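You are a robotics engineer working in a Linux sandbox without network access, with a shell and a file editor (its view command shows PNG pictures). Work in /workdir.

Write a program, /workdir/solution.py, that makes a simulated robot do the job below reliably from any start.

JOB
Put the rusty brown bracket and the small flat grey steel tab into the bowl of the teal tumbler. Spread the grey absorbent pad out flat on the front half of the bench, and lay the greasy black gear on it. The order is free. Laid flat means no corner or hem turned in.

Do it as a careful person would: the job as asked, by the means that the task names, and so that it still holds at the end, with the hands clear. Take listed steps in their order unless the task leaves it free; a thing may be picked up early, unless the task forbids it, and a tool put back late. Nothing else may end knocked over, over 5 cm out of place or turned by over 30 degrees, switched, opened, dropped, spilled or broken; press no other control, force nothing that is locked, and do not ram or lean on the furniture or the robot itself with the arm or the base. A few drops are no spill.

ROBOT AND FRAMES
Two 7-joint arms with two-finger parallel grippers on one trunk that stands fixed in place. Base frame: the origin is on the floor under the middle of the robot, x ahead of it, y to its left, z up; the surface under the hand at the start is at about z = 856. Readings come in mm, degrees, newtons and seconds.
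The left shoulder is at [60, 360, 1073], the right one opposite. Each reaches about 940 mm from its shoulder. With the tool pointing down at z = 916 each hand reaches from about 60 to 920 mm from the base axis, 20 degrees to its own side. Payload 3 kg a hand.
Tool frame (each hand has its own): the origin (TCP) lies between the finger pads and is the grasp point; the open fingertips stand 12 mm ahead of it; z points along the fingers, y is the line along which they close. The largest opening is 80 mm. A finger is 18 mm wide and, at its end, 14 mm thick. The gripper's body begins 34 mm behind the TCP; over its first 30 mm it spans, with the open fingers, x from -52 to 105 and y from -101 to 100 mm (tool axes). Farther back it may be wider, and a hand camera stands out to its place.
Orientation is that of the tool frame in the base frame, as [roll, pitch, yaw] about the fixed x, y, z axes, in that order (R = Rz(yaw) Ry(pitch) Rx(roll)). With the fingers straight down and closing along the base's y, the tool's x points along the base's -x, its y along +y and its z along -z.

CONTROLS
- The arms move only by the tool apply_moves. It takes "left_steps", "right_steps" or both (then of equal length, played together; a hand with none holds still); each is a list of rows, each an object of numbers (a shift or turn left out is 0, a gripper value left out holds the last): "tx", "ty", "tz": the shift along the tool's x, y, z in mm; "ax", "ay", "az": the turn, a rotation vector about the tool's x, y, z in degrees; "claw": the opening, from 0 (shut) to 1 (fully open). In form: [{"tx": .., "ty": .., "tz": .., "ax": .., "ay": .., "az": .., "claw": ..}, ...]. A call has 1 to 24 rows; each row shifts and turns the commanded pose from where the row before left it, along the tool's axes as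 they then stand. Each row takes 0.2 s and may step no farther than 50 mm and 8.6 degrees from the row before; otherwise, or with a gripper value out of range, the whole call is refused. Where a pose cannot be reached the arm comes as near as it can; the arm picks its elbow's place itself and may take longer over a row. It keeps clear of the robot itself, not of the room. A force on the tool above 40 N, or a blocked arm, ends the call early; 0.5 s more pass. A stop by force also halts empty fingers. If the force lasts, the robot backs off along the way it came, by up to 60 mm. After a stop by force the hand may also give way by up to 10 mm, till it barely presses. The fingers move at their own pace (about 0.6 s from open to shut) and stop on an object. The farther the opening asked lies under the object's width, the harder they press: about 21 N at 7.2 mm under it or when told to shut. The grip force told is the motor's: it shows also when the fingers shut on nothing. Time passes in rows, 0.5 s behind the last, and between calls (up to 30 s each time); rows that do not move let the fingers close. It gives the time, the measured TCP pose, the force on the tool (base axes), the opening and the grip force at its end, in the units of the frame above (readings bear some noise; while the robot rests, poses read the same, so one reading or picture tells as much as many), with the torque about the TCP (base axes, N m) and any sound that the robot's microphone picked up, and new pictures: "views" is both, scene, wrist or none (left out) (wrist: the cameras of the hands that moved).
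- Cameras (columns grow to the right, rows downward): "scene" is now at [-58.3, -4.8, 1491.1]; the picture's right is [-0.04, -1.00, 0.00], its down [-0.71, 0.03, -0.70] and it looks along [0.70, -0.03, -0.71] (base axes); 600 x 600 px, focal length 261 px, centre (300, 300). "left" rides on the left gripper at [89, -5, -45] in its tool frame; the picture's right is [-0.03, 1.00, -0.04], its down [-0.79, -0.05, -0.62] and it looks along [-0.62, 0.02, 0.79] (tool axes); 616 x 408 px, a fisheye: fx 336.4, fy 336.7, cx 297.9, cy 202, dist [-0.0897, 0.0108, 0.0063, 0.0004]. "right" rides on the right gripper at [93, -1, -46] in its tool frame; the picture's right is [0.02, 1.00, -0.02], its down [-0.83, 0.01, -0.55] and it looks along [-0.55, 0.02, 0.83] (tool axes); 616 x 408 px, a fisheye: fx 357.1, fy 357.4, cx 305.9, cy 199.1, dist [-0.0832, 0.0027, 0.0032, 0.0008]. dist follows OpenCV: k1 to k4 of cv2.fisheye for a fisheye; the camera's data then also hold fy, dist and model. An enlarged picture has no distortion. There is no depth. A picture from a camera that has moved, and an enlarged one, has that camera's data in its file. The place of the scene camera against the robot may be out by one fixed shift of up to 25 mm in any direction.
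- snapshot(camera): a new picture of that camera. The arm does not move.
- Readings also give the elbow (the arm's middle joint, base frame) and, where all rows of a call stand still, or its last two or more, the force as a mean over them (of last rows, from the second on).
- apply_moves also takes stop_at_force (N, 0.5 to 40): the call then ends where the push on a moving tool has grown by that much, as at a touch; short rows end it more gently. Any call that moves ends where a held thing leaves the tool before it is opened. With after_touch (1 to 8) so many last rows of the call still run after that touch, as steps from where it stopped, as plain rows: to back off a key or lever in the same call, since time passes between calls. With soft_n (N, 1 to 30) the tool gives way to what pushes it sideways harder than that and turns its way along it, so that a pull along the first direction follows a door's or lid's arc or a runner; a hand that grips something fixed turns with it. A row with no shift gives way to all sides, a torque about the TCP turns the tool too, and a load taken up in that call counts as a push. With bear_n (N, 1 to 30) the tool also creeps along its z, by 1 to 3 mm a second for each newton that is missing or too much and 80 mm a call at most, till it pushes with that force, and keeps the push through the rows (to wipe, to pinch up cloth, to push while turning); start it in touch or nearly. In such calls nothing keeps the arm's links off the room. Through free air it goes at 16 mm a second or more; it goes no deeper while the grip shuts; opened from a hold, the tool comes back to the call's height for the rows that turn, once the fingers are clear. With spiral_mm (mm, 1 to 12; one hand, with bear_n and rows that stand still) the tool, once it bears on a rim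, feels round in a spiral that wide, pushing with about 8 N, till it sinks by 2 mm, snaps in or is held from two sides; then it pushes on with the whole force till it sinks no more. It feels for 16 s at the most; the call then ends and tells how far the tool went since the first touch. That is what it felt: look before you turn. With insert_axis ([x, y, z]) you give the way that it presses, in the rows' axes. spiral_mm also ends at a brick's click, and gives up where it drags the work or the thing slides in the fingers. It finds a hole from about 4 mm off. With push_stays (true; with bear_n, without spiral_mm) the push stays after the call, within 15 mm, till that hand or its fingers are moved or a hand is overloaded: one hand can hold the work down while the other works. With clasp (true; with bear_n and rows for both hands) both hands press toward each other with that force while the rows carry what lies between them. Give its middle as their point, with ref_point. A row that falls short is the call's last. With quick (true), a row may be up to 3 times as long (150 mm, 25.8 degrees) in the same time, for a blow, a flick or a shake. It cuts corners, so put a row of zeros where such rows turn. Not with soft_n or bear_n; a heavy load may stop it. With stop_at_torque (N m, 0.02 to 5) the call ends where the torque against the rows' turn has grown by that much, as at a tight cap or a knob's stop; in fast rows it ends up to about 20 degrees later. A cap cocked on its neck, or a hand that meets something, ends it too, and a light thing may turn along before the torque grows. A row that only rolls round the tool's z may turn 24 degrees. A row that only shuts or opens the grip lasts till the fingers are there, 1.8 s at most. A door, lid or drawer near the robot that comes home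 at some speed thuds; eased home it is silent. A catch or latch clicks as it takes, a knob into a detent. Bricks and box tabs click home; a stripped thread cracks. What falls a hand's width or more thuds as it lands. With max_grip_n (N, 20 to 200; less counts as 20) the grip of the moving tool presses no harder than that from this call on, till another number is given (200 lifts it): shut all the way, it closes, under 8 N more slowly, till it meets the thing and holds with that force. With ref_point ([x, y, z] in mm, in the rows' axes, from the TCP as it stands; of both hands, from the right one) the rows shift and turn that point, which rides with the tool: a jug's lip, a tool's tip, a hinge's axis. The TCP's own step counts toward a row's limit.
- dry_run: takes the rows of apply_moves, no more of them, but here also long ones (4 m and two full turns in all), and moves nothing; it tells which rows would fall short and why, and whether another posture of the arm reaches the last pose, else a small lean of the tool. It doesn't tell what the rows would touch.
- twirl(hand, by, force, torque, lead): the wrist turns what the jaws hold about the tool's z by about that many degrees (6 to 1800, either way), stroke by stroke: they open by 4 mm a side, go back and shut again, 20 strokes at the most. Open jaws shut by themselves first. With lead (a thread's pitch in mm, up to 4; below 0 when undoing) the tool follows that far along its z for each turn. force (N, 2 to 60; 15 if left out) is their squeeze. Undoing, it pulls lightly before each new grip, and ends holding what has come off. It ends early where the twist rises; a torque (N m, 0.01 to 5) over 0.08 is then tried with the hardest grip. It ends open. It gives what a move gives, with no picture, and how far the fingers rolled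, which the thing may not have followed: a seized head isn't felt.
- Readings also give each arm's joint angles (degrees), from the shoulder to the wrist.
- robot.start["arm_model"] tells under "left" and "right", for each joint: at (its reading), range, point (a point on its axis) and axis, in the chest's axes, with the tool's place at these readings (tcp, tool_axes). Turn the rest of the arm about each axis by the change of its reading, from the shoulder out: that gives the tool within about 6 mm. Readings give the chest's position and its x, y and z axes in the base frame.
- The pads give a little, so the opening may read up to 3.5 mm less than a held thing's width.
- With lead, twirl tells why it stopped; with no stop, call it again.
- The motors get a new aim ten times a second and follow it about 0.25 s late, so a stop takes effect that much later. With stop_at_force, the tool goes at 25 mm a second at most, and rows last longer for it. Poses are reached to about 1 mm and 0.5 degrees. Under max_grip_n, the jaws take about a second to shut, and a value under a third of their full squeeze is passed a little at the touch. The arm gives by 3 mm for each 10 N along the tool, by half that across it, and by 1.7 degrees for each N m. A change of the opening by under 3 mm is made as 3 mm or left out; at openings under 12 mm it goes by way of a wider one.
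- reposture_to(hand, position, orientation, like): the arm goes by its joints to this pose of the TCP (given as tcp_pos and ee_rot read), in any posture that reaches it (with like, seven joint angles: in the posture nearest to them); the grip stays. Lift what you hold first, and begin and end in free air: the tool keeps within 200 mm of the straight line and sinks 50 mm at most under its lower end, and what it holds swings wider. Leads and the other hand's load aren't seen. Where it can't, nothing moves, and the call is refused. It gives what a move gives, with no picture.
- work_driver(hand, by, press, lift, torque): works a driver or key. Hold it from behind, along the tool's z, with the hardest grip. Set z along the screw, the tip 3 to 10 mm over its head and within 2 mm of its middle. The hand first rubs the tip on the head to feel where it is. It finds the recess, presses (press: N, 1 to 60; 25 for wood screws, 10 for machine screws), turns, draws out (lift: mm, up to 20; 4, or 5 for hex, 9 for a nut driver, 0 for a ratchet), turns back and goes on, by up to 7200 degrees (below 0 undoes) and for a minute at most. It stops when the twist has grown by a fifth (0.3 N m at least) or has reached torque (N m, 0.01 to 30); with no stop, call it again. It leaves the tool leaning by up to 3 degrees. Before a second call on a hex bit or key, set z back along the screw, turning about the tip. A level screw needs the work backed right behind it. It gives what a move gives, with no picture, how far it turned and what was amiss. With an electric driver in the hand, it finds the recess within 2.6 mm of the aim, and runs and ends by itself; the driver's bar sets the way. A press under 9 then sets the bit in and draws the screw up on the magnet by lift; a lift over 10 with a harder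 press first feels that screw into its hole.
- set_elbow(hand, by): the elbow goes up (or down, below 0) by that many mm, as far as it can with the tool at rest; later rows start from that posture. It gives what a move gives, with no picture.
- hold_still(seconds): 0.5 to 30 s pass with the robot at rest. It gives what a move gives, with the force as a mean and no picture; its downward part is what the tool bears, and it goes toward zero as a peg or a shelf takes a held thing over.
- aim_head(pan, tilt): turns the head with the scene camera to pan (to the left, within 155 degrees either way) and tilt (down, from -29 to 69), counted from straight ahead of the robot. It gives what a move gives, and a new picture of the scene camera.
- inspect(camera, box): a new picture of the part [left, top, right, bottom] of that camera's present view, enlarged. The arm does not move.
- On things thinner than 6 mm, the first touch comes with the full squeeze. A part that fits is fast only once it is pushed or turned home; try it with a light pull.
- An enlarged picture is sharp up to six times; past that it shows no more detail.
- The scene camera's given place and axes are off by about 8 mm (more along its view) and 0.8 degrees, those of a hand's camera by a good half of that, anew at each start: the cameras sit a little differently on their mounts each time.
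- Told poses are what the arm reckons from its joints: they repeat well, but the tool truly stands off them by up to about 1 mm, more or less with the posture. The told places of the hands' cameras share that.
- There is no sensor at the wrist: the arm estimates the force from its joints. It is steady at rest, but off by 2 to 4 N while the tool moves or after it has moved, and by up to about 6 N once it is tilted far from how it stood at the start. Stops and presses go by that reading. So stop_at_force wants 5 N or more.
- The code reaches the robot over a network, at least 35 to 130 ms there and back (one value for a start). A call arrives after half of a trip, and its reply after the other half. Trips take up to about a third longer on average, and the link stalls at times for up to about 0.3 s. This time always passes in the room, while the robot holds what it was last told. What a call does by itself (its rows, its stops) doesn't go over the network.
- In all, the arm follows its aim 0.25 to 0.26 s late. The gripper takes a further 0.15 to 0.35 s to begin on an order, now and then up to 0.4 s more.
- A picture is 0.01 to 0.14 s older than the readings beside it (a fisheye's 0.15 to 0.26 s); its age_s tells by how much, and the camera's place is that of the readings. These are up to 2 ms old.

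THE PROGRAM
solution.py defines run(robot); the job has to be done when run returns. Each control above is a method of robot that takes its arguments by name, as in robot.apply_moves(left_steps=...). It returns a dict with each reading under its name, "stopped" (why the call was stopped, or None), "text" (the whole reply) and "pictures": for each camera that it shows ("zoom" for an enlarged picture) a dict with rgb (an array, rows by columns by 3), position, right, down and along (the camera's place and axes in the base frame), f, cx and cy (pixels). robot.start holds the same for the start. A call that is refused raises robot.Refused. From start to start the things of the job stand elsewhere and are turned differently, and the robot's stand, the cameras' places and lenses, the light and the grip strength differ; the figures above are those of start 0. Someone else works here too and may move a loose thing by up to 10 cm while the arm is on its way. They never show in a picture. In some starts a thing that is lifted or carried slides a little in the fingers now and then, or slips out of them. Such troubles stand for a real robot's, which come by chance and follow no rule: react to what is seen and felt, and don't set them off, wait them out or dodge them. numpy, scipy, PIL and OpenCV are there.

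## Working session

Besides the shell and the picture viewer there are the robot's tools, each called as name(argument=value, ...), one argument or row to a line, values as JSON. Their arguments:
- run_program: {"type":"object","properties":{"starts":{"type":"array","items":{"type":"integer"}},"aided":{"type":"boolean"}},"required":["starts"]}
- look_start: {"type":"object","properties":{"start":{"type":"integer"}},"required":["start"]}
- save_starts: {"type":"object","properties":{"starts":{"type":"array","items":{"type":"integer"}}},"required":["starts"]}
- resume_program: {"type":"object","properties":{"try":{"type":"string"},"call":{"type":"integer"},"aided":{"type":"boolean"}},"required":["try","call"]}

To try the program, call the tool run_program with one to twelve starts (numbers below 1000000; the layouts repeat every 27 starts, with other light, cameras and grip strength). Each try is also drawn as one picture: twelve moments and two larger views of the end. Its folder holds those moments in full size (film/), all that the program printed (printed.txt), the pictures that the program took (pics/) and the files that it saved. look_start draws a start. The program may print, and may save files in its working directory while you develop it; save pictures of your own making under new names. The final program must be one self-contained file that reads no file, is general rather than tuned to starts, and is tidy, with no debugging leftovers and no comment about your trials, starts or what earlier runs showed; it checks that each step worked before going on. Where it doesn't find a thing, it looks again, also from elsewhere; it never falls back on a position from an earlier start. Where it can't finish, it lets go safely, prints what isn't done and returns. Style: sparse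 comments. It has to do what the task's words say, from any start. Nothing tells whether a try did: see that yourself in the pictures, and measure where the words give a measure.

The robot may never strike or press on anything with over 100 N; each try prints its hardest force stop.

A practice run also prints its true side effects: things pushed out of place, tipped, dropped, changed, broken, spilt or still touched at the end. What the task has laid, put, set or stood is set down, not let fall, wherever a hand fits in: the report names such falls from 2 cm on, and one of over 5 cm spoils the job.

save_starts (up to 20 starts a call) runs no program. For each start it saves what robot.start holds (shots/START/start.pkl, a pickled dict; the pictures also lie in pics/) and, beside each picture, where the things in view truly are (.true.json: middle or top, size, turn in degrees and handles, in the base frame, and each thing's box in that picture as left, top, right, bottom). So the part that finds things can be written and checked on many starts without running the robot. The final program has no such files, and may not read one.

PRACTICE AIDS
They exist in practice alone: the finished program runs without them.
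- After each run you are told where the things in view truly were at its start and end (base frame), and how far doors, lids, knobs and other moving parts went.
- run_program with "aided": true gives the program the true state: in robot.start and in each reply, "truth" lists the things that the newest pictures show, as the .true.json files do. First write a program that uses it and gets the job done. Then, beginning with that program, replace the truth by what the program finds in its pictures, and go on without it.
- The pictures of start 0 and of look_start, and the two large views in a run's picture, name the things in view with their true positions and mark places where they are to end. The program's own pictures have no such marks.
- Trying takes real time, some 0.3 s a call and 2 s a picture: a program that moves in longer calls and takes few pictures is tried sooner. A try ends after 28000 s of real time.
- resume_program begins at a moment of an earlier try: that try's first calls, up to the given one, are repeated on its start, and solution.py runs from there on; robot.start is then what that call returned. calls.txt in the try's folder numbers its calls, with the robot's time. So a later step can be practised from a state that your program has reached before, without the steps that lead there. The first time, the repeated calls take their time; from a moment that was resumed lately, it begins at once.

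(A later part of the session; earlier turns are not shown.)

View /workdir/dev/a.png

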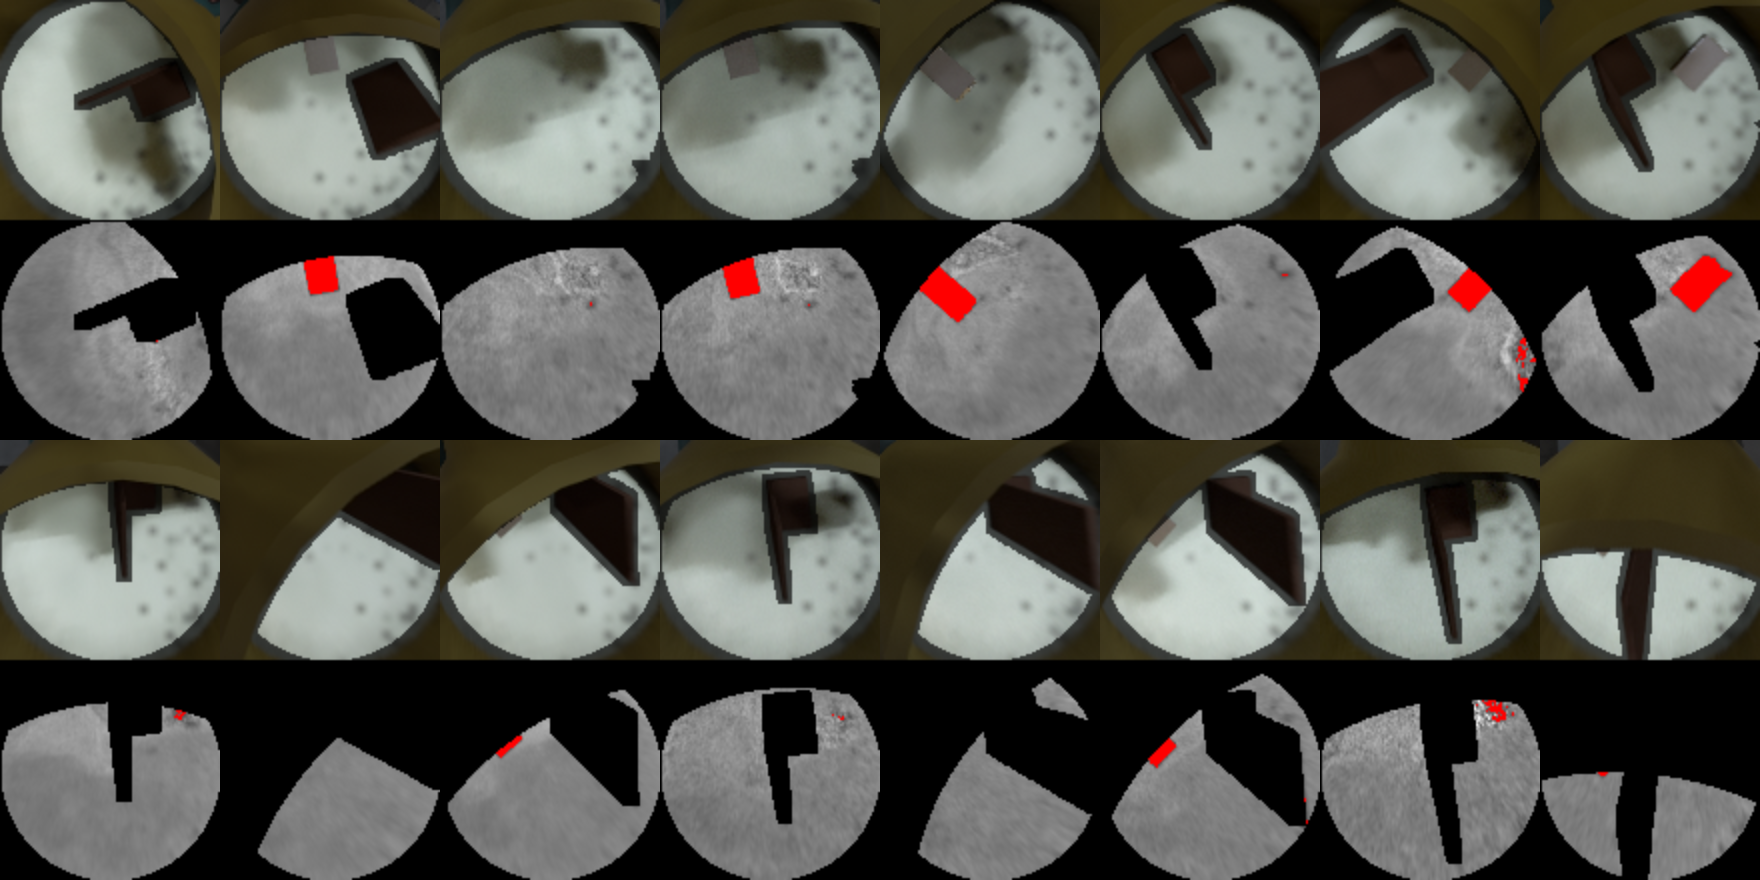

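```bash
cd /workdir/dev; ls; wc -l src/*.py; cat deploy.sh; cat src/10_head.py src/20_view.py
```

```text
a.png
b1.py
build.sh
c1.py
c2.py
c3.py
c4.py
crops.py
data.py
deploy.sh
ed.py
fake.py
g1.py
g2.py
harness.py
lib.py
mk.py
sheet.py
sol.py
src
summ.py
t1.py
t2.py
t3.py
t4.py
t5.py
t6.py
t7.py
t8.py
t9.py
tr.sh
truth.py
xbase.py
  117 src/10_head.py
  135 src/20_view.py
  133 src/30_room.py
  172 src/40_parts.py
  191 src/50_arm.py
  241 src/60_motion.py
  170 src/65_scout.py
  284 src/70_job.py
 1443 total
#!/bin/sh
# usage: deploy.sh truth|log|final
cd /workdir/dev; ./build.sh
case $1 in
 truth) (cat sol.py; echo; echo "USE_TRUTH = True"; cat harness.py) > ../solution.py;;
 log) (cat sol.py; echo; echo "USE_TRUTH = False"; cat harness.py) > ../solution.py;;
 final) cp sol.py ../solution.py;;
esac
python -m py_compile ../solution.py; rm -rf ../__pycache__
"""Bracket and tab into the tumbler's bowl; pad flat on the bench's front half, gear on the pad.

Lengths are in mm and angles in degrees. The bench frame has its origin in the middle of the
top's front edge: u runs toward the wall, v to the left. A tool pose is [x, y, z, yaw, lean]:
fingers down, leaning toward the direction yaw, with the hand camera on the opposite side.
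"""
import itertools
from collections import namedtuple

import cv2
import numpy as np
from scipy import ndimage
from scipy.optimize import least_squares, minimize
from scipy.spatial.transform import Rotation

HANDS = ('left', 'right')
BENCH_DEPTH, BENCH_LENGTH, BENCH_ROUGH_Z = 600, 1100, 860
BOWL_ON_BENCH = (470, 300)
BOWL_RADIUS, BOWL_WALL = 134, 9
BOWL_FOOT, BOWL_FILL, BOWL_RIM = 168, 195, 250
JUG, JUG_LABEL = ((-22, -92, 0), (100, 92, 280)), ((0, -58, 18), (0, 58, 135))
PAD_SIZE = (216, 176)
FINGERTIP, FULL_OPENING = 12, 80
HOVER, CARRY = 90, 65
TOUCH_FORCE = 6
MOUNT_PLAY = np.array([3, 3, 4, 0.35, 0.35, 0.35])
UP = np.array([0., 0., 1.])

# Fixed furniture, as boxes (lowest corner, highest corner) in the bench frame.
TUMBLER = {
    'body': ((348, 163, 0), (595, 437, 125)),
    'front feet': ((360, 133, 0), (392, 467, 22)),
    'back feet': ((540, 133, 0), (576, 467, 22)),
    'buttons': ((330, 318, 30), (350, 412, 70)),
}
FURNITURE = {
    **TUMBLER,
    'shelf': ((440, -800, 530), (700, 650, 850)),
    'wall': ((620, -3000, -900), (900, 3000, 2000)),
    'cabinet': ((-50, 770, -200), (700, 1800, 590)),
    'washer': ((20, -1500, -900), (700, -620, 80)),
}
BENCH_TOP = ((0, -BENCH_LENGTH / 2, -60), (BENCH_DEPTH, BENCH_LENGTH / 2, 0))

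# Radius and height of an upright cylinder that holds each loose part.
BULK = {'bracket': (32, 46), 'tab': (28, 4), 'gear': (37, 28)}


class Trouble(Exception):
    """A step did not work out."""


class DeadEnd(Trouble):
    """A step did not work out, and would not if it were tried again at once."""


def wrap(angle, period=360):
    return (angle + period / 2) % period - period / 2


def heading(angle):
    return np.array([np.cos(np.radians(angle)), np.sin(np.radians(angle)), 0.])


def bearing(vector):
    return np.degrees(np.arctan2(vector[1], vector[0]))


def turn(angle):
    c, s = np.cos(np.radians(angle)), np.sin(np.radians(angle))
    return np.array([[c, -s, 0], [s, c, 0], [0, 0, 1]])


def apart(a, b):
    return np.hypot(a[0] - b[0], a[1] - b[1])


def box_corners(low, high):
    return np.array(list(itertools.product(*zip(low, high))), float)


def peaks(image, spacing, count):
    cells = np.argwhere((image == ndimage.maximum_filter(image, spacing)) & (image > 0))
    return sorted(map(tuple, cells), key=lambda cell: -image[cell])[:count]


def climb(score, start, strides):
    """The nearest maximum of a score, and its value."""
    simplex = start + np.vstack([np.zeros(len(start)), np.diag(strides)])
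    fit = minimize(lambda x: -score(x), start, method='Nelder-Mead',
                   options={'initial_simplex': simplex, 'xatol': 0.2, 'fatol': 1})
    return fit.x, -fit.fun


class Frame:
    """A place and a turn about the vertical."""

    def __init__(self, origin, yaw=0.):
        self.origin, self.yaw, self.axes = np.array(origin, float), float(yaw), turn(yaw)

    def world(self, points):
        return self.origin + np.asarray(points, float) @ self.axes.T

    def local(self, points):
        return (np.asarray(points, float) - self.origin) @ self.axes

    def grid(self, u_range, v_range, step, height=0.):
        u, v = np.meshgrid(np.arange(*u_range, step), np.arange(*v_range, step), indexing='ij')
        return self.world(np.stack([u, v, np.full(u.shape, height)], -1))


def on_bench(bench, points, inset=0.):
    local = bench.local(points)
    return ((np.abs(local[..., 0] - BENCH_DEPTH / 2) < BENCH_DEPTH / 2 - inset)
            & (np.abs(local[..., 1]) < BENCH_LENGTH / 2 - inset))


# ---------------------------------------------------------------- pictures

def colour_cast(rgb):
    pixels = cv2.blur(rgb, (3, 3)).reshape(-1, 3).astype(np.float32)
    low, high = pixels.min(1), pixels.max(1)
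    greys = pixels[(low > 30) & (high < 235) & (low > 0.6 * high)]
    return np.median(greys / greys.mean(1, keepdims=True), 0)


class View:
    """A white-balanced picture with its camera."""

    def __init__(self, picture, cast, camera=None):
        self.camera = camera
        self.rgb = picture['rgb'].astype(np.float32) / cast
        self.centre = np.array([picture['cx'], picture['cy']]) - 0.5
        self.focal = np.array([picture['f'], picture.get('fy', picture['f'])])
        self.dist = picture['dist'] if picture.get('model') == 'fisheye' else None
        axes = Rotation.from_matrix(np.column_stack([picture[k] for k in ('right', 'down', 'along')]))
        self.told = np.array(picture['position'], float), axes.as_matrix()
        self.position, self.axes = self.told
        self.clear = np.ones(self.rgb.shape[:2], bool)
        if self.dist is not None:
            rows, columns = np.indices(self.clear.shape)
            self.clear = np.hypot(columns - self.centre[0], rows - self.centre[1]) < 325
        red, green, blue = cv2.split(cv2.GaussianBlur(self.rgb, (0, 0), 0.8))
        self.grey = (red + green + blue) / 3
        self.redness = (red - green) / (red + green + 8)
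        self.yellowness = (green - blue) / (green + blue + 8)

    def correct(self, error):
        """Applies a mounting error: a shift and a turn in the camera's own axes."""
        position, axes = self.told
        self.position = position + axes @ error[:3]
        self.axes = axes @ Rotation.from_rotvec(error[3:], degrees=True).as_matrix()

    def _bend(self, angle):
        return np.polyval([*self.dist[::-1], 1], np.minimum(angle, 1.4) ** 2)

    def project(self, points):
        local = (np.asarray(points, float) - self.position) @ self.axes
        if self.dist is None:
            scale = 1 / np.maximum(local[..., 2], 1e-3)
        else:
            radius = np.hypot(local[..., 0], local[..., 1]) + 1e-9
            angle = np.arctan2(radius, local[..., 2])
            scale = angle * self._bend(angle) / radius
        return self.centre + self.focal * local[..., :2] * scale[..., None]

    def rays(self, pixels):
        flat = (np.asarray(pixels, float) - self.centre) / self.focal
        radius = np.linalg.norm(flat, axis=-1, keepdims=True) + 1e-9
        angle = np.arctan(radius)
        if self.dist is not None:
            for _ in range(8):
                angle = radius / self._bend(angle)
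        return np.concatenate([flat / radius * np.sin(angle), np.cos(angle)], -1) @ self.axes.T

    def on_level(self, pixels, z):
        rays = self.rays(pixels)
        return self.position + rays * (z - self.position[2]) / np.minimum(rays[..., 2:], -1e-3)

    def sample(self, image, grid, clear=None):
        """The image at a grid of points, and where that grid is in clear view."""
        pixels = self.project(grid).astype(np.float32)
        values = cv2.remap(image.astype(np.float32), pixels, None, cv2.INTER_LINEAR,
                           borderMode=cv2.BORDER_REPLICATE)
        clear = self.clear if clear is None else clear
        return values, cv2.remap(clear.astype(np.uint8), pixels, None, cv2.INTER_NEAREST) > 0

    def hits(self, origin, axes, boxes):
        """The pixels that look at any of these boxes, given in a frame of their own."""
        height, width = self.clear.shape
        rays = self.rays(np.stack(np.meshgrid(np.arange(1.5, width, 4), np.arange(1.5, height, 4)), -1))
        rays, eye = rays @ axes + 1e-9, (self.position - origin) @ axes
        hit = np.zeros(rays.shape[:2], bool)
        for box in boxes:
            spans = (np.array(box) - eye)[:, None, None] / rays
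            hit |= np.maximum(spans.min(0).max(2), 0) < spans.max(0).min(2)
        return cv2.resize(hit.astype(np.uint8), (width, height)) > 0

    def hide_gripper(self, tcp, axes, opening):
        half = opening / 2
        finger = np.array([((-14, half - 10, -12), (14, half + 24, 19)),
                           ((-15, half - 4, -40), (15, half + 44, -4))])
        palm = (-25, -110, -45), (25, 110, -27)
        self.clear &= ~self.hits(tcp, axes, [*finger, *finger * [1, -1, 1], palm])

    def yellow(self):
        sure = (self.yellowness > 0.27) & (self.redness > 0) & (self.redness < 0.45 * self.yellowness)
        strength = cv2.blur(self.rgb[..., 1] - self.rgb[..., 2], (3, 3))
        return ndimage.maximum_filter(sure, 5) & (strength > ndimage.maximum_filter(strength, 7) / 2)

    def teal(self):
        return (self.redness < -0.14) & (np.abs(self.yellowness + 0.01) < 0.08)

    def rusty(self):
        rusty = (self.redness > 0.14) & (self.yellowness > -0.03) & (self.yellowness < 1.5 * self.redness)
        return cv2.medianBlur(rusty.astype(np.uint8), 3) > 0

    def purple(self):
        purple = (self.yellowness < -0.14) & (self.redness > 0.02) & (self.grey > 25)
        return ndimage.binary_closing(purple, np.ones((15, 15)))


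def blobs(mask, least):
    """The pixels (column, row) of each connected patch, the largest first."""
    _, labels, stats, _ = cv2.connectedComponentsWithStats(mask.astype(np.uint8))
    areas = stats[1:, cv2.CC_STAT_AREA]
    return [np.argwhere(labels == i + 1)[:, ::-1] for i in np.argsort(-areas) if areas[i] >= least]


def silhouette_match(sights, spot, extent):
    """A function that tells how well some convex bodies cover the marked pixels round the spot."""
    windows = []
    for view, marked, clear in sights:
        pixels = view.project(spot + box_corners((-1, -1, 0), (1, 1, 1)) * extent)
        low, high = np.clip([pixels.min(0), pixels.max(0)], 0, clear.shape[::-1]).astype(int)
        window = np.s_[low[1]:high[1], low[0]:high[0]]
        if clear[window].any():
            windows.append((view, low, (marked & clear)[window], clear[window]))

    def match(bodies):
        shared = either = 0
        for view, low, marked, clear in windows:
            drawn = np.zeros(marked.shape, np.uint8)
            for corners in np.rint((view.project(bodies) - low) * 16).astype(np.int32):
                cv2.fillConvexPoly(drawn, cv2.convexHull(corners), 1, shift=4)
            shared += np.count_nonzero(drawn & marked)
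            either += np.count_nonzero(drawn & clear | marked)
        return shared / max(either, 400)

    return match
```

```bash
cd /workdir/dev; cat src/30_room.py src/40_parts.py
```

```text
# ---------------------------------------------------------------- the workplace

def bowl_pixels(view, bench_z):
    """The yellow patch that sits on a teal body, or None."""
    teal = view.teal()
    best, best_share = None, 0.15
    for pixels in blobs(view.yellow(), 400):
        middle = view.on_level((pixels.min(0) + pixels.max(0)) / 2, bench_z + BOWL_FILL)
        under = Frame(middle).grid((-150, 150), (-150, 150), 10, 50 - BOWL_FILL)
        values, seen = view.sample(teal, under)
        if (values * seen).mean() > best_share:
            best, best_share = pixels, (values * seen).mean()
    return best


def find_bowl(views, bench_z):
    """The bowl's axis at bench level: the rays along its outline graze a cylinder."""
    heights = np.arange(BOWL_FOOT, BOWL_RIM, 3) + bench_z
    crossings, guesses = [], []
    for view in views:
        pixels = bowl_pixels(view, bench_z)
        if pixels is None:
            continue
        hull = cv2.convexHull(pixels.astype(np.int32))[:, 0]
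        free = cv2.erode(view.clear.astype(np.uint8), np.ones((7, 7), np.uint8), borderValue=0)
        hull = hull[free[hull[:, 1], hull[:, 0]] > 0]
        crossings.append(np.stack([view.on_level(hull, z)[:, :2] for z in heights], 1))
        guesses.append(view.on_level((pixels.min(0) + pixels.max(0)) / 2, heights.mean())[:2])
    if sum(map(len, crossings)) < 12:
        return None
    crossings = np.concatenate(crossings)

    def misses(centre):
        return np.linalg.norm(crossings - centre, axis=2).min(1) - BOWL_RADIUS

    centre = least_squares(misses, np.median(guesses, 0), loss='cauchy', f_scale=3).x
    return np.array([*centre, bench_z]) if np.median(np.abs(misses(centre))) < 30 else None


def edge_score(views, bench, reach, step):
    """How well the top's outline fits, for each shift of the bench along u and along v."""
    shifts = np.arange(-reach, reach + step, step)
    across = np.arange(-reach - step, reach + 2 * step, step)
    scores = np.zeros((2, len(shifts)))
    edges = [(0, u, np.arange(-BENCH_LENGTH / 2, BENCH_LENGTH / 2, 4)) for u in (0, BENCH_DEPTH)]
    edges += [(1, v, np.arange(0, BENCH_DEPTH, 4)) for v in (-BENCH_LENGTH / 2, BENCH_LENGTH / 2)]
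    for view, (axis, place, along) in itertools.product(views, edges):
        points = np.zeros((len(across), len(along), 3))
        points[..., axis], points[..., 1 - axis] = place + across[:, None], along
        values, seen = view.sample(view.rgb, bench.world(points))
        values = np.log(values + 10)
        change = np.clip(values[2:] - values[:-2], -0.25, 0.25) * (seen[2:] & seen[:-2])[..., None]
        pieces = np.median(change.reshape(len(shifts), -1, 25, 3), 2)
        scores[axis] += np.linalg.norm(pieces, axis=2).sum(1)
    return shifts, cv2.GaussianBlur(scores, (5, 1), 0.8)


def fit_bench(views, guesses, reach, step):
    best, best_score = None, -1
    for guess in guesses:
        shifts, scores = edge_score(views, guess, reach, step)
        if scores.max(1).sum() > best_score:
            best_score = scores.max(1).sum()
            best = Frame(guess.world([*shifts[scores.argmax(1)], 0]), guess.yaw)
    return best


def find_bench(views, bowl, yaws, reach, step):
    """Searches for the top's edges round the tumbler, which is bolted to it."""
    guesses = [Frame(bowl - turn(yaw) @ [*BOWL_ON_BENCH, 0], yaw) for yaw in yaws]
    return fit_bench(views, guesses, reach, step)


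def matched_stains(first, second, bench, search):
    """Pixels at which two views show the same stains of the bench top."""
    step, half = 1.5, 16
    grid = bench.grid((0, BENCH_DEPTH), (-BENCH_LENGTH / 2, BENCH_LENGTH / 2), step)
    textures, usable = [], True
    for view, margin in ((first, half), (second, half + search)):
        values, seen = view.sample(np.log(view.grey + 10), grid)
        textures.append(np.clip(values - cv2.GaussianBlur(values, (0, 0), 4), -0.08, 0.08))
        seen &= np.linalg.norm(grid - view.position, axis=2) < 680
        usable &= cv2.erode(seen.astype(np.uint8), np.ones((2 * margin + 1,) * 2), borderValue=0) > 0
    here, there = [], []
    for row, column in np.argwhere(usable[::20, ::20]) * 20:
        patch, window = (texture[row - m:row + m + 1, column - m:column + m + 1]
                         for texture, m in zip(textures, (half, half + search)))
        likeness = cv2.matchTemplate(window, patch, cv2.TM_CCOEFF_NORMED)
        _, best, _, place = cv2.minMaxLoc(cv2.resize(likeness, None, fx=5, fy=5, interpolation=cv2.INTER_CUBIC))
        if best > 0.65:
            here.append(grid[row, column])
            there.append(here[-1] + bench.axes[:, :2] @ ((np.array(place[::-1]) - 2) / 5 - search) * step)
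    return first.project(np.reshape(here, (-1, 3))), second.project(np.reshape(there, (-1, 3)))


def calibrate(views, bench, search):
    """The hand cameras' mounting errors and the bench's height that make all views agree on its top."""
    pairs = [(a, b, *matched_stains(a, b, bench, search)) for a, b in itertools.combinations(views, 2)]
    if sum(len(pair[2]) for pair in pairs) < 30:
        raise Trouble('the views of the bench cannot be matched')

    def unpack(x):
        return dict(zip(HANDS, x[:12].reshape(2, 6) * MOUNT_PLAY)), BENCH_ROUGH_Z + 8 * x[12]

    def misses(x):
        errors, z = unpack(x)
        for view in views:
            view.correct(errors[view.camera])
        gaps = [(a.on_level(here, z) - b.on_level(there, z))[:, :2].ravel() for a, b, here, there in pairs]
        gaps = np.concatenate(gaps)
        return np.r_[np.sign(gaps) * np.sqrt(np.log1p(gaps ** 2)), x]

    fit = least_squares(misses, np.zeros(13))
    misses(fit.x)
    return unpack(fit.x)


def find_jug(views, bench):
    """The frame at the foot of the jug's purple label, with x pointing into the jug; or None."""
    sights = [(view, view.purple(), view.clear) for view in views]
    patches = [(len(pixels), view.on_level(pixels.mean(0), bench.origin[2] + 75) - 75 * UP)
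               for view, purple, clear in sights for pixels in blobs(purple & clear, 300)]
    for _, spot in sorted(patches, key=lambda patch: -patch[0]):
        if on_bench(bench, spot):
            match = silhouette_match(sights, spot, 150)
            place, score = climb(lambda x: match(Frame([*x[:2], spot[2]], x[2]).world([box_corners(*JUG_LABEL)])),
                                 (*spot[:2], bench.yaw), (20, 20, 20))
            find_jug.info = score
            if score > 0.6:
                return Frame([*place[:2], spot[2]], place[2])
    return None


# ---------------------------------------------------------------- finding the things

class Part(Frame):
    """A thing as seen: the middle of its footprint, its turn, its size and the face it lies on."""

    def __init__(self, origin, yaw=0., size=(0, 0), face='flat'):
        super().__init__(origin, yaw)
        self.size, self.face = np.array(size, float), face

    def corners(self):
        return self.world(box_corners((*-self.size / 2, 0), (*self.size / 2, 0))[::2])


def rectangle(length, width):
    along = np.linspace(-0.47, 0.47, 32)
    sides = [length / 2 + 1j * width * along, 1j * width / 2 - length * along]
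    return np.array([*sides, *np.negative(sides)])


def wheel(radius, tooth=0, teeth=0):
    angles = np.linspace(0, 2 * np.pi, 8 * radius, endpoint=False).reshape(4, -1)
    return (radius + tooth / 2 * np.cos(teeth * angles)) * np.exp(1j * angles)


# A thing's level rims by their heights, each as four runs of points (complex numbers); the turns
# to try, the grid's step, how far a rim may stray, and the least score that counts as a find.
Outline = namedtuple('Outline', 'rims turns step slack least')
OUTLINES = {
    'tab': Outline([(3, rectangle(50, 30))], range(0, 180, 6), 1.2, 0.6, 0.43),
    'gear': Outline([(0, wheel(33, 6, 16)), (12, wheel(33, 6, 16)), (28, wheel(16)), (28, wheel(8))],
                    np.arange(0, 22, 3.75), 1, 0.6, 0.16),
    'pad': Outline([(4, rectangle(*PAD_SIZE))], range(0, 180, 4), 3, 4, 0.27),
}


class Edges:
    """The edges that some views show on one level, as doubled angles and regardless of contrast."""

    def __init__(self, views, room, grid, slack):
        self.frame, self.step = Frame(grid[0, 0], room.bench.yaw), apart(grid[0, 0], grid[0, 1])
        total, weights = np.zeros(grid.shape[:2], np.complex64), 1e-6
        for view in views:
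            clear = room.unobstructed(view) & ~ndimage.maximum_filter(view.rusty(), 3)
            values, seen = view.sample(np.log(view.grey + 10), grid, clear)
            down, right = np.gradient(cv2.GaussianBlur(values, (0, 0), 0.7))
            edges = (down + 1j * right) ** 2
            edges /= np.abs(edges) / 2 + cv2.GaussianBlur(np.abs(edges), (0, 0), 3) + 0.008 ** 2
            sight = view.position - grid
            weight = (300 * sight[..., 2] / (sight ** 2).sum(2)) ** 2 * ndimage.minimum_filter(seen, 5)
            total += weight * edges
            weights = weights + weight
        self.field, self.seen = ndimage.gaussian_filter(total / weights, slack / self.step), weights > 1e-3

    def _turned(self, rim, yaw):
        rim = rim * np.exp(1j * np.radians(yaw - self.frame.yaw)) / self.step
        tangents = np.gradient(rim, axis=1)
        return np.array([rim.real, rim.imag]), -(tangents / np.abs(tangents)) ** 2

    def scan(self, rim, yaw):
        """The rim's total support with its middle at each cell."""
        cells, normals = self._turned(rim, yaw)
        radius = int(np.abs(cells).max()) + 1
        kernel = np.zeros((2 * radius + 1,) * 2, complex)
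        np.add.at(kernel, tuple(np.rint(cells).astype(int) + radius), normals)
        return sum(cv2.filter2D(np.float32(part(self.field)), -1, part(kernel), borderType=cv2.BORDER_CONSTANT)
                   for part in (np.real, np.imag))

    def support(self, rim, x, y, yaw):
        """For each point of the rim, how much of an edge runs along it and whether it is in view."""
        cells, normals = self._turned(rim, yaw)
        cells += self.frame.local([x, y, 0])[:2, None, None] / self.step
        return np.array([(ndimage.map_coordinates(self.field, cells, order=1) * normals.conj()).real,
                         ndimage.map_coordinates(self.seen, cells, order=0)])


def find_outline(name, views, room, spot, reach, expected=None):
    """The best fit of a thing's rims. All four sides must show, or three where it was expected."""
    rims, turns, step, slack, least = OUTLINES[name]
    radius = np.abs(rims[0][1]).max()
    grid = room.grid_round(spot, reach + radius + 15, step)
    levels = {height: Edges(views, room, grid + height * UP, slack) for height in dict(rims)}

    def score(place):
        support, seen = np.concatenate([levels[height].support(rim, *place) for height, rim in rims], 2)
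        sides = np.sort(support.mean(1) / np.maximum(seen.mean(1), 0.5))[bool(expected):]
        return (sides.mean() + sides[0]) / 2

    scans = np.dstack([sum(levels[height].scan(rim, yaw) for height, rim in rims) for yaw in turns])
    within = (np.linalg.norm((grid - spot)[..., :2], axis=2) < reach + 5) & on_bench(room.bench, grid)
    fits = [climb(score, (*grid[cell][:2], turns[scans[cell].argmax()]), (step, step, 2))
            for cell in peaks(scans.max(2) * within, int(radius / step), 5)]
    find_outline.info = fits
    place, best = max(fits, key=lambda fit: fit[1], default=(None, 0))
    if best < least:
        return None
    part = measure_pad(*levels.values(), place) if name == 'pad' else Part([*place[:2], 0], place[2])
    part.origin[2] = room.z
    part.score = round(best, 2)
    return part


def measure_pad(edges, place):
    """The pad with its size. It lies flat if it has its full size and no corner is missing."""
    fit = climb(lambda x: edges.support(rectangle(*x[3:]), *x[:3])[0].mean(),
                (*place, *PAD_SIZE), (3, 3, 1, -6, -6))[0]
    support, seen = edges.support(rectangle(*fit[3:]), *fit[:3])
    corners = np.roll(support + 1 - seen, 3)[:, :6].mean(1)
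    flat = corners.min() > 0.1 and np.all(fit[3:] / PAD_SIZE > 0.95)
    return Part([*place[:2], 0], place[2], PAD_SIZE, 'flat' if flat else 'creased')


def bracket_plates():
    """The corners of the bracket's two plates, for each face that it can rest on."""
    plates = np.array([box_corners((-25, -20, 0), (25, 20, 4)), box_corners((-25, -20, 0), (25, -16, 40))])
    faces = {'leg': plates, 'end': plates[..., ::-1],
             'edges': plates @ Rotation.from_euler('x', -135, degrees=True).as_matrix().T}
    return {face: corners - (corners.min((0, 1)) + np.ptp(corners, (0, 1)) * [0.5, 0.5, 0])
            for face, corners in faces.items()}


def find_bracket(views, room, spot, reach, expected):
    faces = bracket_plates()
    grid = room.grid_round(spot, reach + 20, 3) + 18 * UP
    sights = [(view, view.rusty(), room.unobstructed(view)) for view in views]
    samples = [view.sample(rusty, grid, clear) for view, rusty, clear in sights]
    rust = sum(values * seen for values, seen in samples) / (sum(seen for _, seen in samples) + 0.3)
    rust = cv2.GaussianBlur(rust * on_bench(room.bench, grid), (0, 0), 5)
    spots = [grid[cell] - 18 * UP for cell in peaks(rust, 30, 4) if rust[cell] > 0.06]
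    fits = []
    for spot in [expected.origin] if expected else spots:
        match = silhouette_match(sights, spot, 55)
        tries = [(expected.face, expected.yaw)] if expected else itertools.product(faces, range(0, 360, 45))
        for face, yaw in tries:
            place, score = climb(lambda x: match(Frame([*x[:2], room.z], x[2]).world(faces[face])),
                                 (*spot[:2], yaw), (8, 8, 15))
            fits.append((score, Part([*place[:2], room.z], place[2], face=face)))
            fits[-1][1].score = round(score, 2)
    find_bracket.info = fits
    score, part = max(fits, key=lambda fit: fit[0], default=(0, None))
    return part if score > 0.7 else None


def find_thing(name, views, room, spot, reach, expected=None):
    if name == 'bracket':
        part = find_bracket(views, room, spot, reach, expected)
    else:
        part = find_outline(name, views, room, spot, reach, expected)
    return part if part and apart(part.origin, spot) < reach else None


def shows_in_bowl(view, room, points):
    """Which of these points inside the bowl the view shows past the rim."""
    past_rim = view.on_level(view.project(points), room.z + BOWL_RIM)
    return (view.sample(view.grey, points)[1]
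            & (np.linalg.norm((past_rim - room.bowl)[..., :2], axis=-1) < BOWL_RADIUS - BOWL_WALL - 3))


def find_in_bowl(name, view, room):
    """The rusty patch, or the grey one, on the bowl's greenish filling."""
    grid = Frame(room.bowl).grid((-110, 110), (-110, 110), 2, BOWL_FILL + BULK[name][1] / 4)
    seen = shows_in_bowl(view, room, grid) & (np.linalg.norm((grid - room.bowl)[..., :2], axis=2) < 110)
    patch = view.sample(view.rusty(), grid)[0] > 0.5
    if name == 'tab':
        seen &= ~ndimage.maximum_filter(patch, 7)
        tint = view.sample(cv2.blur(view.redness - 0.4 * view.yellowness, (3, 3)), grid)[0]
        patch = seen.any() and tint > np.median(tint[seen]) + 0.022
        find_in_bowl.info = grid, seen, -2 * tint, patch
    for cells in blobs(ndimage.binary_opening(patch & seen, np.ones((3, 3))), 40):
        return Part([*grid[cells[:, 1], cells[:, 0], :2].mean(0), room.z + BOWL_FILL])
    return None
```

```bash
cd /workdir/dev; cat src/50_arm.py src/60_motion.py
```

```text
# ---------------------------------------------------------------- arms and clearances

def tool_axes(pose):
    c, s = np.cos(np.radians(pose[4])), np.sin(np.radians(pose[4]))
    return turn(pose[3]) @ np.array([[-c, 0, s], [0, 1, 0], [-s, 0, -c]])


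def at_height(pose, z):
    return np.array([*pose[:2], z, *pose[3:]])


def shifted(pose, by):
    return pose + [*by, 0, 0]


def steps_between(a, b, step):
    count = max(1, np.linalg.norm(b[:3] - a[:3]) / step, np.linalg.norm(b[3:] - a[3:]) / 7)
    return np.linspace(a, b, int(np.ceil(count)) + 1)[1:]


def steps_along(poses, step):
    return np.vstack([poses[0], *(steps_between(a, b, step) for a, b in zip(poses, poses[1:]))])


def balls(xs, ys, zs, radius):
    return np.array([(*centre, radius) for centre in itertools.product(xs, ys, zs)], float)


# The hand as balls (x, y, z, radius) in the tool frame.
PALM_BALLS = np.concatenate([
    balls([0], np.linspace(-84, 84, 15), [-54], 21),
    balls([-8, 8], np.linspace(-80, 80, 7), [-84, -110], 25),
    balls([-38], [-16, 16], [-58, -82], 20),
    balls([0], [-62, 0, 62], [-132], 40),
    balls([0], [0], [-140, -175, -210, -238], 50)])
CAMERA_BALLS = np.array([(44, 0, -98, 14), (62, 0, -87, 14), (78, 0, -76, 14), (99, 0, -62, 28.)])

Body = namedtuple('Body', 'links palm camera fingers')


def finger_balls(opening):
    half = opening / 2
    return np.concatenate([balls([-3, 3], [-half - 7, half + 7], [4, -6], 8),
                           balls([0], [-half - 20, half + 20], [-22], 14)])


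def box_distance(points, low, high):
    beyond = np.maximum(np.subtract(low, points), np.subtract(points, high))
    return np.linalg.norm(np.maximum(beyond, 0), axis=-1) + np.minimum(beyond.max(-1), 0)


def box_gap(spheres, frame, boxes):
    low, high = np.swapaxes(boxes, 0, 1)
    return (box_distance(frame.local(spheres[:, None, :3]), low, high) - spheres[:, 3:]).min()


def tube_gap(spheres, foot, radii, heights):
    offset = spheres[:, :3] - foot
    section = np.stack([np.hypot(offset[:, 0], offset[:, 1]), offset[:, 2]], -1)
    return (box_distance(section, *zip(radii, heights)) - spheres[:, 3]).min()


class Arm:
    """One arm's kinematics, to foresee where its links go while the tool follows a path."""

    STRAIGHT_ELBOW = 27

    def __init__(self, model, chest):
        self.at, self.limits = np.array(model['at']), np.array(model['range'])
        self.points, self.tcp = np.array(model['point']) + chest, np.array(model['tcp']) + chest
        self.axes = np.array(model['axis']) / np.linalg.norm(model['axis'], axis=1, keepdims=True)
        self.tool = np.array(model['tool_axes']).T
        self.shoulder = self.points[0]
        self.easy = np.array([0, 10, 0, 95, 0, 75, self.limits[6].mean()])
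        tcp, tool = self.chain(self.easy)[:2]
        self.easy_place, self.easy_roll = tcp - self.shoulder, bearing(-tool[:, 0])

    def facing(self, point):
        return bearing(point[:2] - self.shoulder[:2])

    def pose(self, point, yaw, lean=0):
        """The pose with its yaw counted the way round that the wrist can turn."""
        middle = self.facing(point) + self.easy_roll
        return np.array([*point, middle + wrap(yaw - middle), lean])

    def twist(self, pose):
        return abs(pose[3] - self.facing(pose) - self.easy_roll)

    def chain(self, joints):
        turns = Rotation.from_rotvec(self.axes * np.radians(joints - self.at)[:, None]).as_matrix()
        spin, shift, points, axes = np.eye(3), np.zeros(3), [], []
        for point, axis, local in zip(self.points, self.axes, turns):
            points.append(spin @ point + shift)
            axes.append(spin @ axis)
            spin = spin @ local
            shift = points[-1] - spin @ point
        return spin @ self.tcp + shift, spin @ self.tool, np.array(points), np.array(axes)

    def solve(self, joints, pose, free):
        """The nearest joint angles for a nearby pose, or None where there are none."""
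        wanted = tool_axes(pose)
        for _ in range(8):
            tcp, tool, points, axes = self.chain(joints)
            twist = wanted @ tool.T
            error = np.r_[(pose[:3] - tcp) / 1000, (twist - twist.T)[[2, 0, 1], [1, 2, 0]] / 2]
            if np.abs(error).max() < 5e-4:
                return joints
            jacobian = np.hstack([np.cross(axes, tcp - points) / 1000, axes]).T * free
            joints = joints + np.degrees(
                jacobian.T @ np.linalg.solve(jacobian @ jacobian.T + 1e-5 * np.eye(6), error))
        return None

    def follow(self, joints, poses, reserve=2, free=1):
        """The joint angles at each pose in turn; ends with None at the first one out of reach."""
        low, high = self.limits.T
        for pose in poses:
            joints = self.solve(joints, pose, free)
            if (joints is None or joints[3] < self.STRAIGHT_ELBOW + 2 * reserve
                    or np.minimum(joints - low, high - joints).min() < reserve):
                yield None
                return
            yield joints

    def posture(self, pose):
        """Joint angles for the pose with the elbow at its highest, or None."""
        facing = self.facing(pose)
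        joints = np.r_[facing * self.axes[0, 2], self.easy[1:]]
        start = np.r_[self.shoulder + turn(facing) @ self.easy_place, facing + self.easy_roll, 0]
        return list(self.follow(joints, np.linspace(start, pose, 5)[1:], free=np.arange(7) != 2))[-1]

    def body(self, joints, tips):
        tcp, tool, points, axes = self.chain(joints)
        shoulder, upper, elbow, wrist = points[[0, 2, 3, 4]]
        forearm = axes[4] * np.sign(axes[4] @ (elbow - wrist))
        links = [(*shoulder + (upper - shoulder) * t, 85) for t in (0.3, 0.65)]
        links += [(*elbow + axes[3] * side, 75) for side in (-50, 50)]
        links += [(*wrist + forearm * back, 68) for back in (200, 260, 320)]
        links += [(*wrist + forearm * back + axes[5] * side, 60)
                  for back in (0, 70, 140) for side in (back / 3 - 80, 0, 80 - back / 3)]
        return Body(np.array(links), *(np.column_stack([tcp + group[:, :3] @ tool.T, group[:, 3]])
                                       for group in (PALM_BALLS, CAMERA_BALLS, tips)))


class Room:
    """Where things are, as last seen."""

    def __init__(self, bench, bowl):
        self.bench, self.bowl = bench, bowl
        self.doubt = 35
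        self.jug = bench, [((330, -BENCH_LENGTH / 2, 0), (BENCH_DEPTH, -100, 280))]
        self.parts, self.last_seen = {}, {}

    @property
    def z(self):
        return self.bench.origin[2]

    def lose(self, name, spot):
        self.parts[name], self.last_seen[name] = None, np.array([*spot[:2], self.z])

    def in_bowl(self, name):
        return bool(self.parts.get(name)) and self.parts[name].origin[2] > self.z + BOWL_FOOT

    def grid_round(self, spot, reach, step):
        """A level grid over the bench, as far as it lies within reach of the spot."""
        middle = self.bench.local(spot)[:2]
        low, high = np.array(BENCH_TOP)[:, :2]
        ranges = zip(np.maximum(middle - reach, low - 30), np.minimum(middle + reach, high + 30))
        return self.bench.grid(*ranges, step)

    def unobstructed(self, view):
        clear = view.clear
        for frame, boxes in (self.jug, (self.bench, TUMBLER.values())):
            clear = clear & ~view.hits(frame.origin, frame.axes, boxes)
        return clear

    def gap(self, body, handled=None, in_bowl=False):
        """The least clearance of an arm. In the bowl the palm may come down to the rim."""
        whole = np.concatenate(body)
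        gaps = [box_gap(whole, self.bench, list(FURNITURE.values())), box_gap(whole, *self.jug),
                box_gap(np.concatenate(body[:3]), self.bench, [BENCH_TOP])]
        if in_bowl:
            gaps.append(tube_gap(np.concatenate([body.links, body.camera, body.fingers]), self.bowl,
                                 (BOWL_RADIUS - BOWL_WALL, BOWL_RADIUS), (0, BOWL_RIM)))
        else:
            gaps.append(tube_gap(whole, self.bowl, (-BOWL_RADIUS, BOWL_RADIUS), (125, BOWL_RIM)))
        for name, (radius, height) in BULK.items():
            if name != handled and self.parts.get(name):
                gaps.append(tube_gap(whole, self.parts[name].origin, (-radius, radius), (-50, height)))
        return min(gaps) - self.doubt


# ---------------------------------------------------------------- moving

class Hand:
    """Moves one arm along paths that are clear of the room."""

    TRAVEL_GAP, PLAN_GAP, WORK_GAP = 22, 7, 2

    def __init__(self, name, robot, readings, room):
        self.name, self.robot, self.readings, self.room = name, robot, readings, room
        self.arm = Arm(readings['arm_model'][name], np.array(readings['chest position']))
        self.other = None
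        self.parked = False
        self.load = None
        self.dead_ends = 0
        self.yaw = self.arm.pose(self.read('tcp_pos'), bearing(self.axes[:, 1]) - 90)[3]

    def read(self, what):
        return np.array(self.readings[f'{self.name}_{what}'], float)

    @property
    def axes(self):
        return Rotation.from_euler('xyz', self.read('ee_rot'), degrees=True).as_matrix()

    @property
    def pose(self):
        _, across, along = self.axes.T
        yaw = self.yaw + wrap(bearing(across) - 90 - self.yaw)
        return np.array([*self.read('tcp_pos'), yaw, bearing([-along[2], along @ heading(yaw)])])

    @property
    def opening(self):
        return float(self.read('gripper_width'))

    def body(self, joints=None):
        tips = finger_balls(self.opening)
        if self.load:
            tips = np.vstack([tips, (0, 0, FINGERTIP, self.load.reach)])
        return self.arm.body(self.read('joint angles') if joints is None else joints, tips)

    def call(self, control, **arguments):
        try:
            self.readings.update(control(**arguments))
        except self.robot.Refused as refusal:
            raise Trouble(f'a move was refused: {refusal}') from refusal
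        self.yaw, self.parked = self.pose[3], False
        stopped = self.readings['stopped']
        if self.load and not self.holds(self.load):
            self.grip(self.load, 'slipped out of')
        return stopped

    def play(self, rows, **options):
        return self.call(self.robot.apply_moves, **{f'{self.name}_steps': rows}, **options)

    def move(self, goal, step=45, **options):
        """Goes straight toward the goal; tells why it stopped early, if it did."""
        position, axes, rows = self.read('tcp_pos'), self.axes, []
        for pose in steps_between(self.pose, goal, step):
            spin = Rotation.from_matrix(axes.T @ tool_axes(pose)).as_rotvec(degrees=True)
            values = np.r_[(pose[:3] - position) @ axes, spin].tolist()
            rows.append(dict(zip(('tx', 'ty', 'tz', 'ax', 'ay', 'az'), values)))
            position, axes = pose[:3], tool_axes(pose)
        rows.append({})
        for first in range(0, len(rows), 24):
            stopped = self.play(rows[first:first + 24], **options)
            if stopped:
                return stopped
        return None

    def go(self, goal, step=45, within=5):
        for _ in range(3):
            stopped = self.move(goal, min(step, 25) if self.load else step)
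            if stopped:
                raise Trouble(stopped)
            if np.linalg.norm(self.pose - goal) < within:
                return
        raise Trouble(f'the {self.name} hand fell short of its aim')

    def lower(self, goal, slow):
        """Goes down toward the goal, slowly at the end; tells whether it felt something."""
        if self.pose[2] > goal[2] + slow + 3:
            if self.move(shifted(goal, UP * slow), 5, stop_at_force=TOUCH_FORCE + 2):
                return True
        return bool(self.move(goal, 2, stop_at_force=TOUCH_FORCE))

    def touch(self, pose, within=7):
        """Feels for the surface that the fingertips or their load should meet at this pose."""
        if not self.lower(shifted(pose, -UP * 16), 16 + within) or self.pose[2] > pose[2] + within:
            raise Trouble('the hand did not touch down where expected')

    def set_opening(self, opening):
        self.load = None
        if abs(opening - self.opening) > 3:
            self.play([{'claw': float(opening / FULL_OPENING)}, {}, {}])

    def holds(self, load):
        return max(load.width - 4, 1.5) < self.opening < load.width + 5 and self.read('gripper_force') > 6

    def grip(self, load, failure='was missed by'):
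        self.load = None
        for _ in range(2):
            self.play([{'claw': 0}, {}, {}])
            if self.holds(load):
                self.load = load
                return
        self.room.lose(load.name, self.pose)
        if self.opening > 1.5 and self.pose[2] > self.room.z + load.stance[0] + 10:
            self.load = load._replace(width=self.opening)
            raise Trouble(f'the {load.name} has turned in the fingers')
        self.set_opening(load.opening)
        raise Trouble(f'the {load.name} {failure} the fingers')

    def drag(self, pose, shift):
        """Draws what lies under the fingertips along the bench."""
        self.go(shifted(pose, UP * 30), 20, 2)
        self.touch(pose)
        stopped = self.move(shifted(self.pose, shift), 10, bear_n=TOUCH_FORCE)
        if stopped:
            raise Trouble(stopped)
        self.withdraw()

    def hover(self, pose):
        return at_height(pose, self.room.z + HOVER)

    def leeway(self, poses, opening, handled=None, in_bowl=False, from_here=False):
        """The least clearance along a path of close work; below zero if it is out of reach."""
        joints = self.read('joint angles') if from_here else self.arm.posture(poses[0])
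        if joints is None or max(map(self.arm.twist, poses)) > (160 if from_here else 145):
            return -np.inf
        least, tips = np.inf, finger_balls(opening)
        for joints in self.arm.follow(joints, steps_along(poses, 25), 2 if from_here else 5):
            if joints is None:
                return -np.inf
            least = min(least, self.room.gap(self.arm.body(joints, tips), handled, in_bowl))
            if least < 0:
                break
        return least

    def begin(self, poses, opening, handled=None, in_bowl=False):
        """Travels to the start of a path of close work if all of it is clear; tells whether it is."""
        if self.leeway(poses[::-1], opening, handled, in_bowl) < self.PLAN_GAP or not self.travel(poses[0]):
            return False
        if self.leeway(poses, opening, handled, in_bowl, from_here=True) < self.PLAN_GAP:
            self.raise_elbow(20)
        return self.leeway(poses, opening, handled, in_bowl, from_here=True) > self.WORK_GAP

    def begin_drag(self, pose, shift, opening, handled):
        end = shifted(pose, shift)
        return self.begin([self.hover(pose), pose, end, self.hover(end)], opening, handled)

    def route(self, goal):
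        """The shortest of some ways to the goal that keeps clear of everything; may be empty."""
        start, joints, last = self.pose, self.read('joint angles'), self.arm.posture(goal)
        other = np.concatenate(self.other.body())

        def gap(angles):
            body = self.body(angles)
            own = np.concatenate(body)[:, None]
            between = np.linalg.norm(own[..., :3] - other[:, :3], axis=2) - own[..., 3] - other[:, 3]
            return min(self.room.gap(body, self.load and self.load.name), between.min() - 20)

        def is_clear(way):
            poses = steps_along(way, 25)
            if self.load and not on_bench(self.room.bench, way[1:-1, :3], 50).all():
                return False
            for i, angles in enumerate(self.arm.follow(joints, poses)):
                needed = min(self.TRAVEL_GAP, ends[0] + 2 * i, ends[1] + 2 * (len(poses) - 1 - i))
                if angles is None or gap(angles) < needed:
                    return False
            return True

        if last is not None:
            ends = gap(joints) - 4, max(gap(last) - 10, 0)
            for way in detours(start, goal):
                if is_clear(way):
                    return list(way[1:])
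        return []

    def find_way(self, goal):
        self.withdraw()
        way = self.route(goal)
        self.dead_ends = 0 if way else self.dead_ends + 1
        if self.dead_ends % 8 == 7:
            raise Trouble(f'the {self.name} arm finds no clear way')
        for pose in way:
            self.go(pose)
        if way:
            self.raise_elbow(150)
        return bool(way)

    def raise_elbow(self, tolerated):
        """Undoes the sideways drift that the elbow gathers along the way."""
        joints = self.arm.posture(self.pose)
        if joints is not None:
            to_top = self.arm.chain(joints)[2][3] - self.read('elbow')
            if np.linalg.norm(to_top) > tolerated:
                self.call(self.robot.set_elbow, hand=self.name, by=max(float(to_top[2]), 5))

    def travel(self, goal):
        """Goes there by a clear way, with the other arm parked; tells whether there was one."""
        self.other.park()
        return self.find_way(goal)

    def withdraw(self):
        """Comes up from the bench, or up and back out of the bowl."""
        pose, room = self.pose, self.room
        if apart(pose, room.bowl) < BOWL_RADIUS + 40 and pose[2] > room.z + BOWL_FILL and pose[4] > 10:
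            gate, over, _ = bowl_way(room, pose, self.load)
            if over[2] > pose[2] + 5:
                self.go(over, 20, 12)
            self.go(at_height(gate, max(gate[2], pose[2])), 30)
        elif pose[2] < room.z + (CARRY if self.load else HOVER) - 12:
            self.go(self.hover(pose), 20)

    def park(self):
        for angle in np.sign(self.arm.shoulder[1]) * np.array([20, 0, 45, -20, 70]):
            pose = self.arm.pose(self.arm.shoulder + heading(angle) * 320 + UP * 300, angle)
            if not self.parked and self.leeway([pose], FULL_OPENING) > self.PLAN_GAP:
                self.parked = self.find_way(pose)


def detours(start, goal):
    """The straight way, then ways over one or two scattered points, the shortest first."""
    scatter = np.random.default_rng(0)
    ways = [np.array([start, goal])]
    for count, spread in itertools.product((1, 2), np.linspace(20, 160, 90)):
        between = start + (goal - start) * np.sort(scatter.random((count, 5)), 0)
        between[:, :3] += scatter.normal(0, spread, (count, 3))
        between[:, 2] = np.maximum(between[:, 2], min(start[2], goal[2]))
        ways.append(np.vstack([start, between, goal]))
    return sorted(ways, key=lambda way: np.linalg.norm(np.diff(way, axis=0), axis=1).sum() + 30 * len(way))


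def bowl_way(room, pose, load):
    """Three poses: in front of the bowl, over it, and down in it with the palm at the rim."""
    back = -heading(pose[3])
    crossing = at_height(pose, room.z + BOWL_RIM + (load.reach + 8 if load else 45))
    gate = shifted(crossing, back * (BOWL_RADIUS + 90 - (pose[:3] - room.bowl) @ back))
    palm_edge = tool_axes(pose) @ [14.5, 0, -34]
    return [gate, shifted(crossing, back * 15), at_height(pose, room.z + BOWL_RIM - palm_edge[2])]
```

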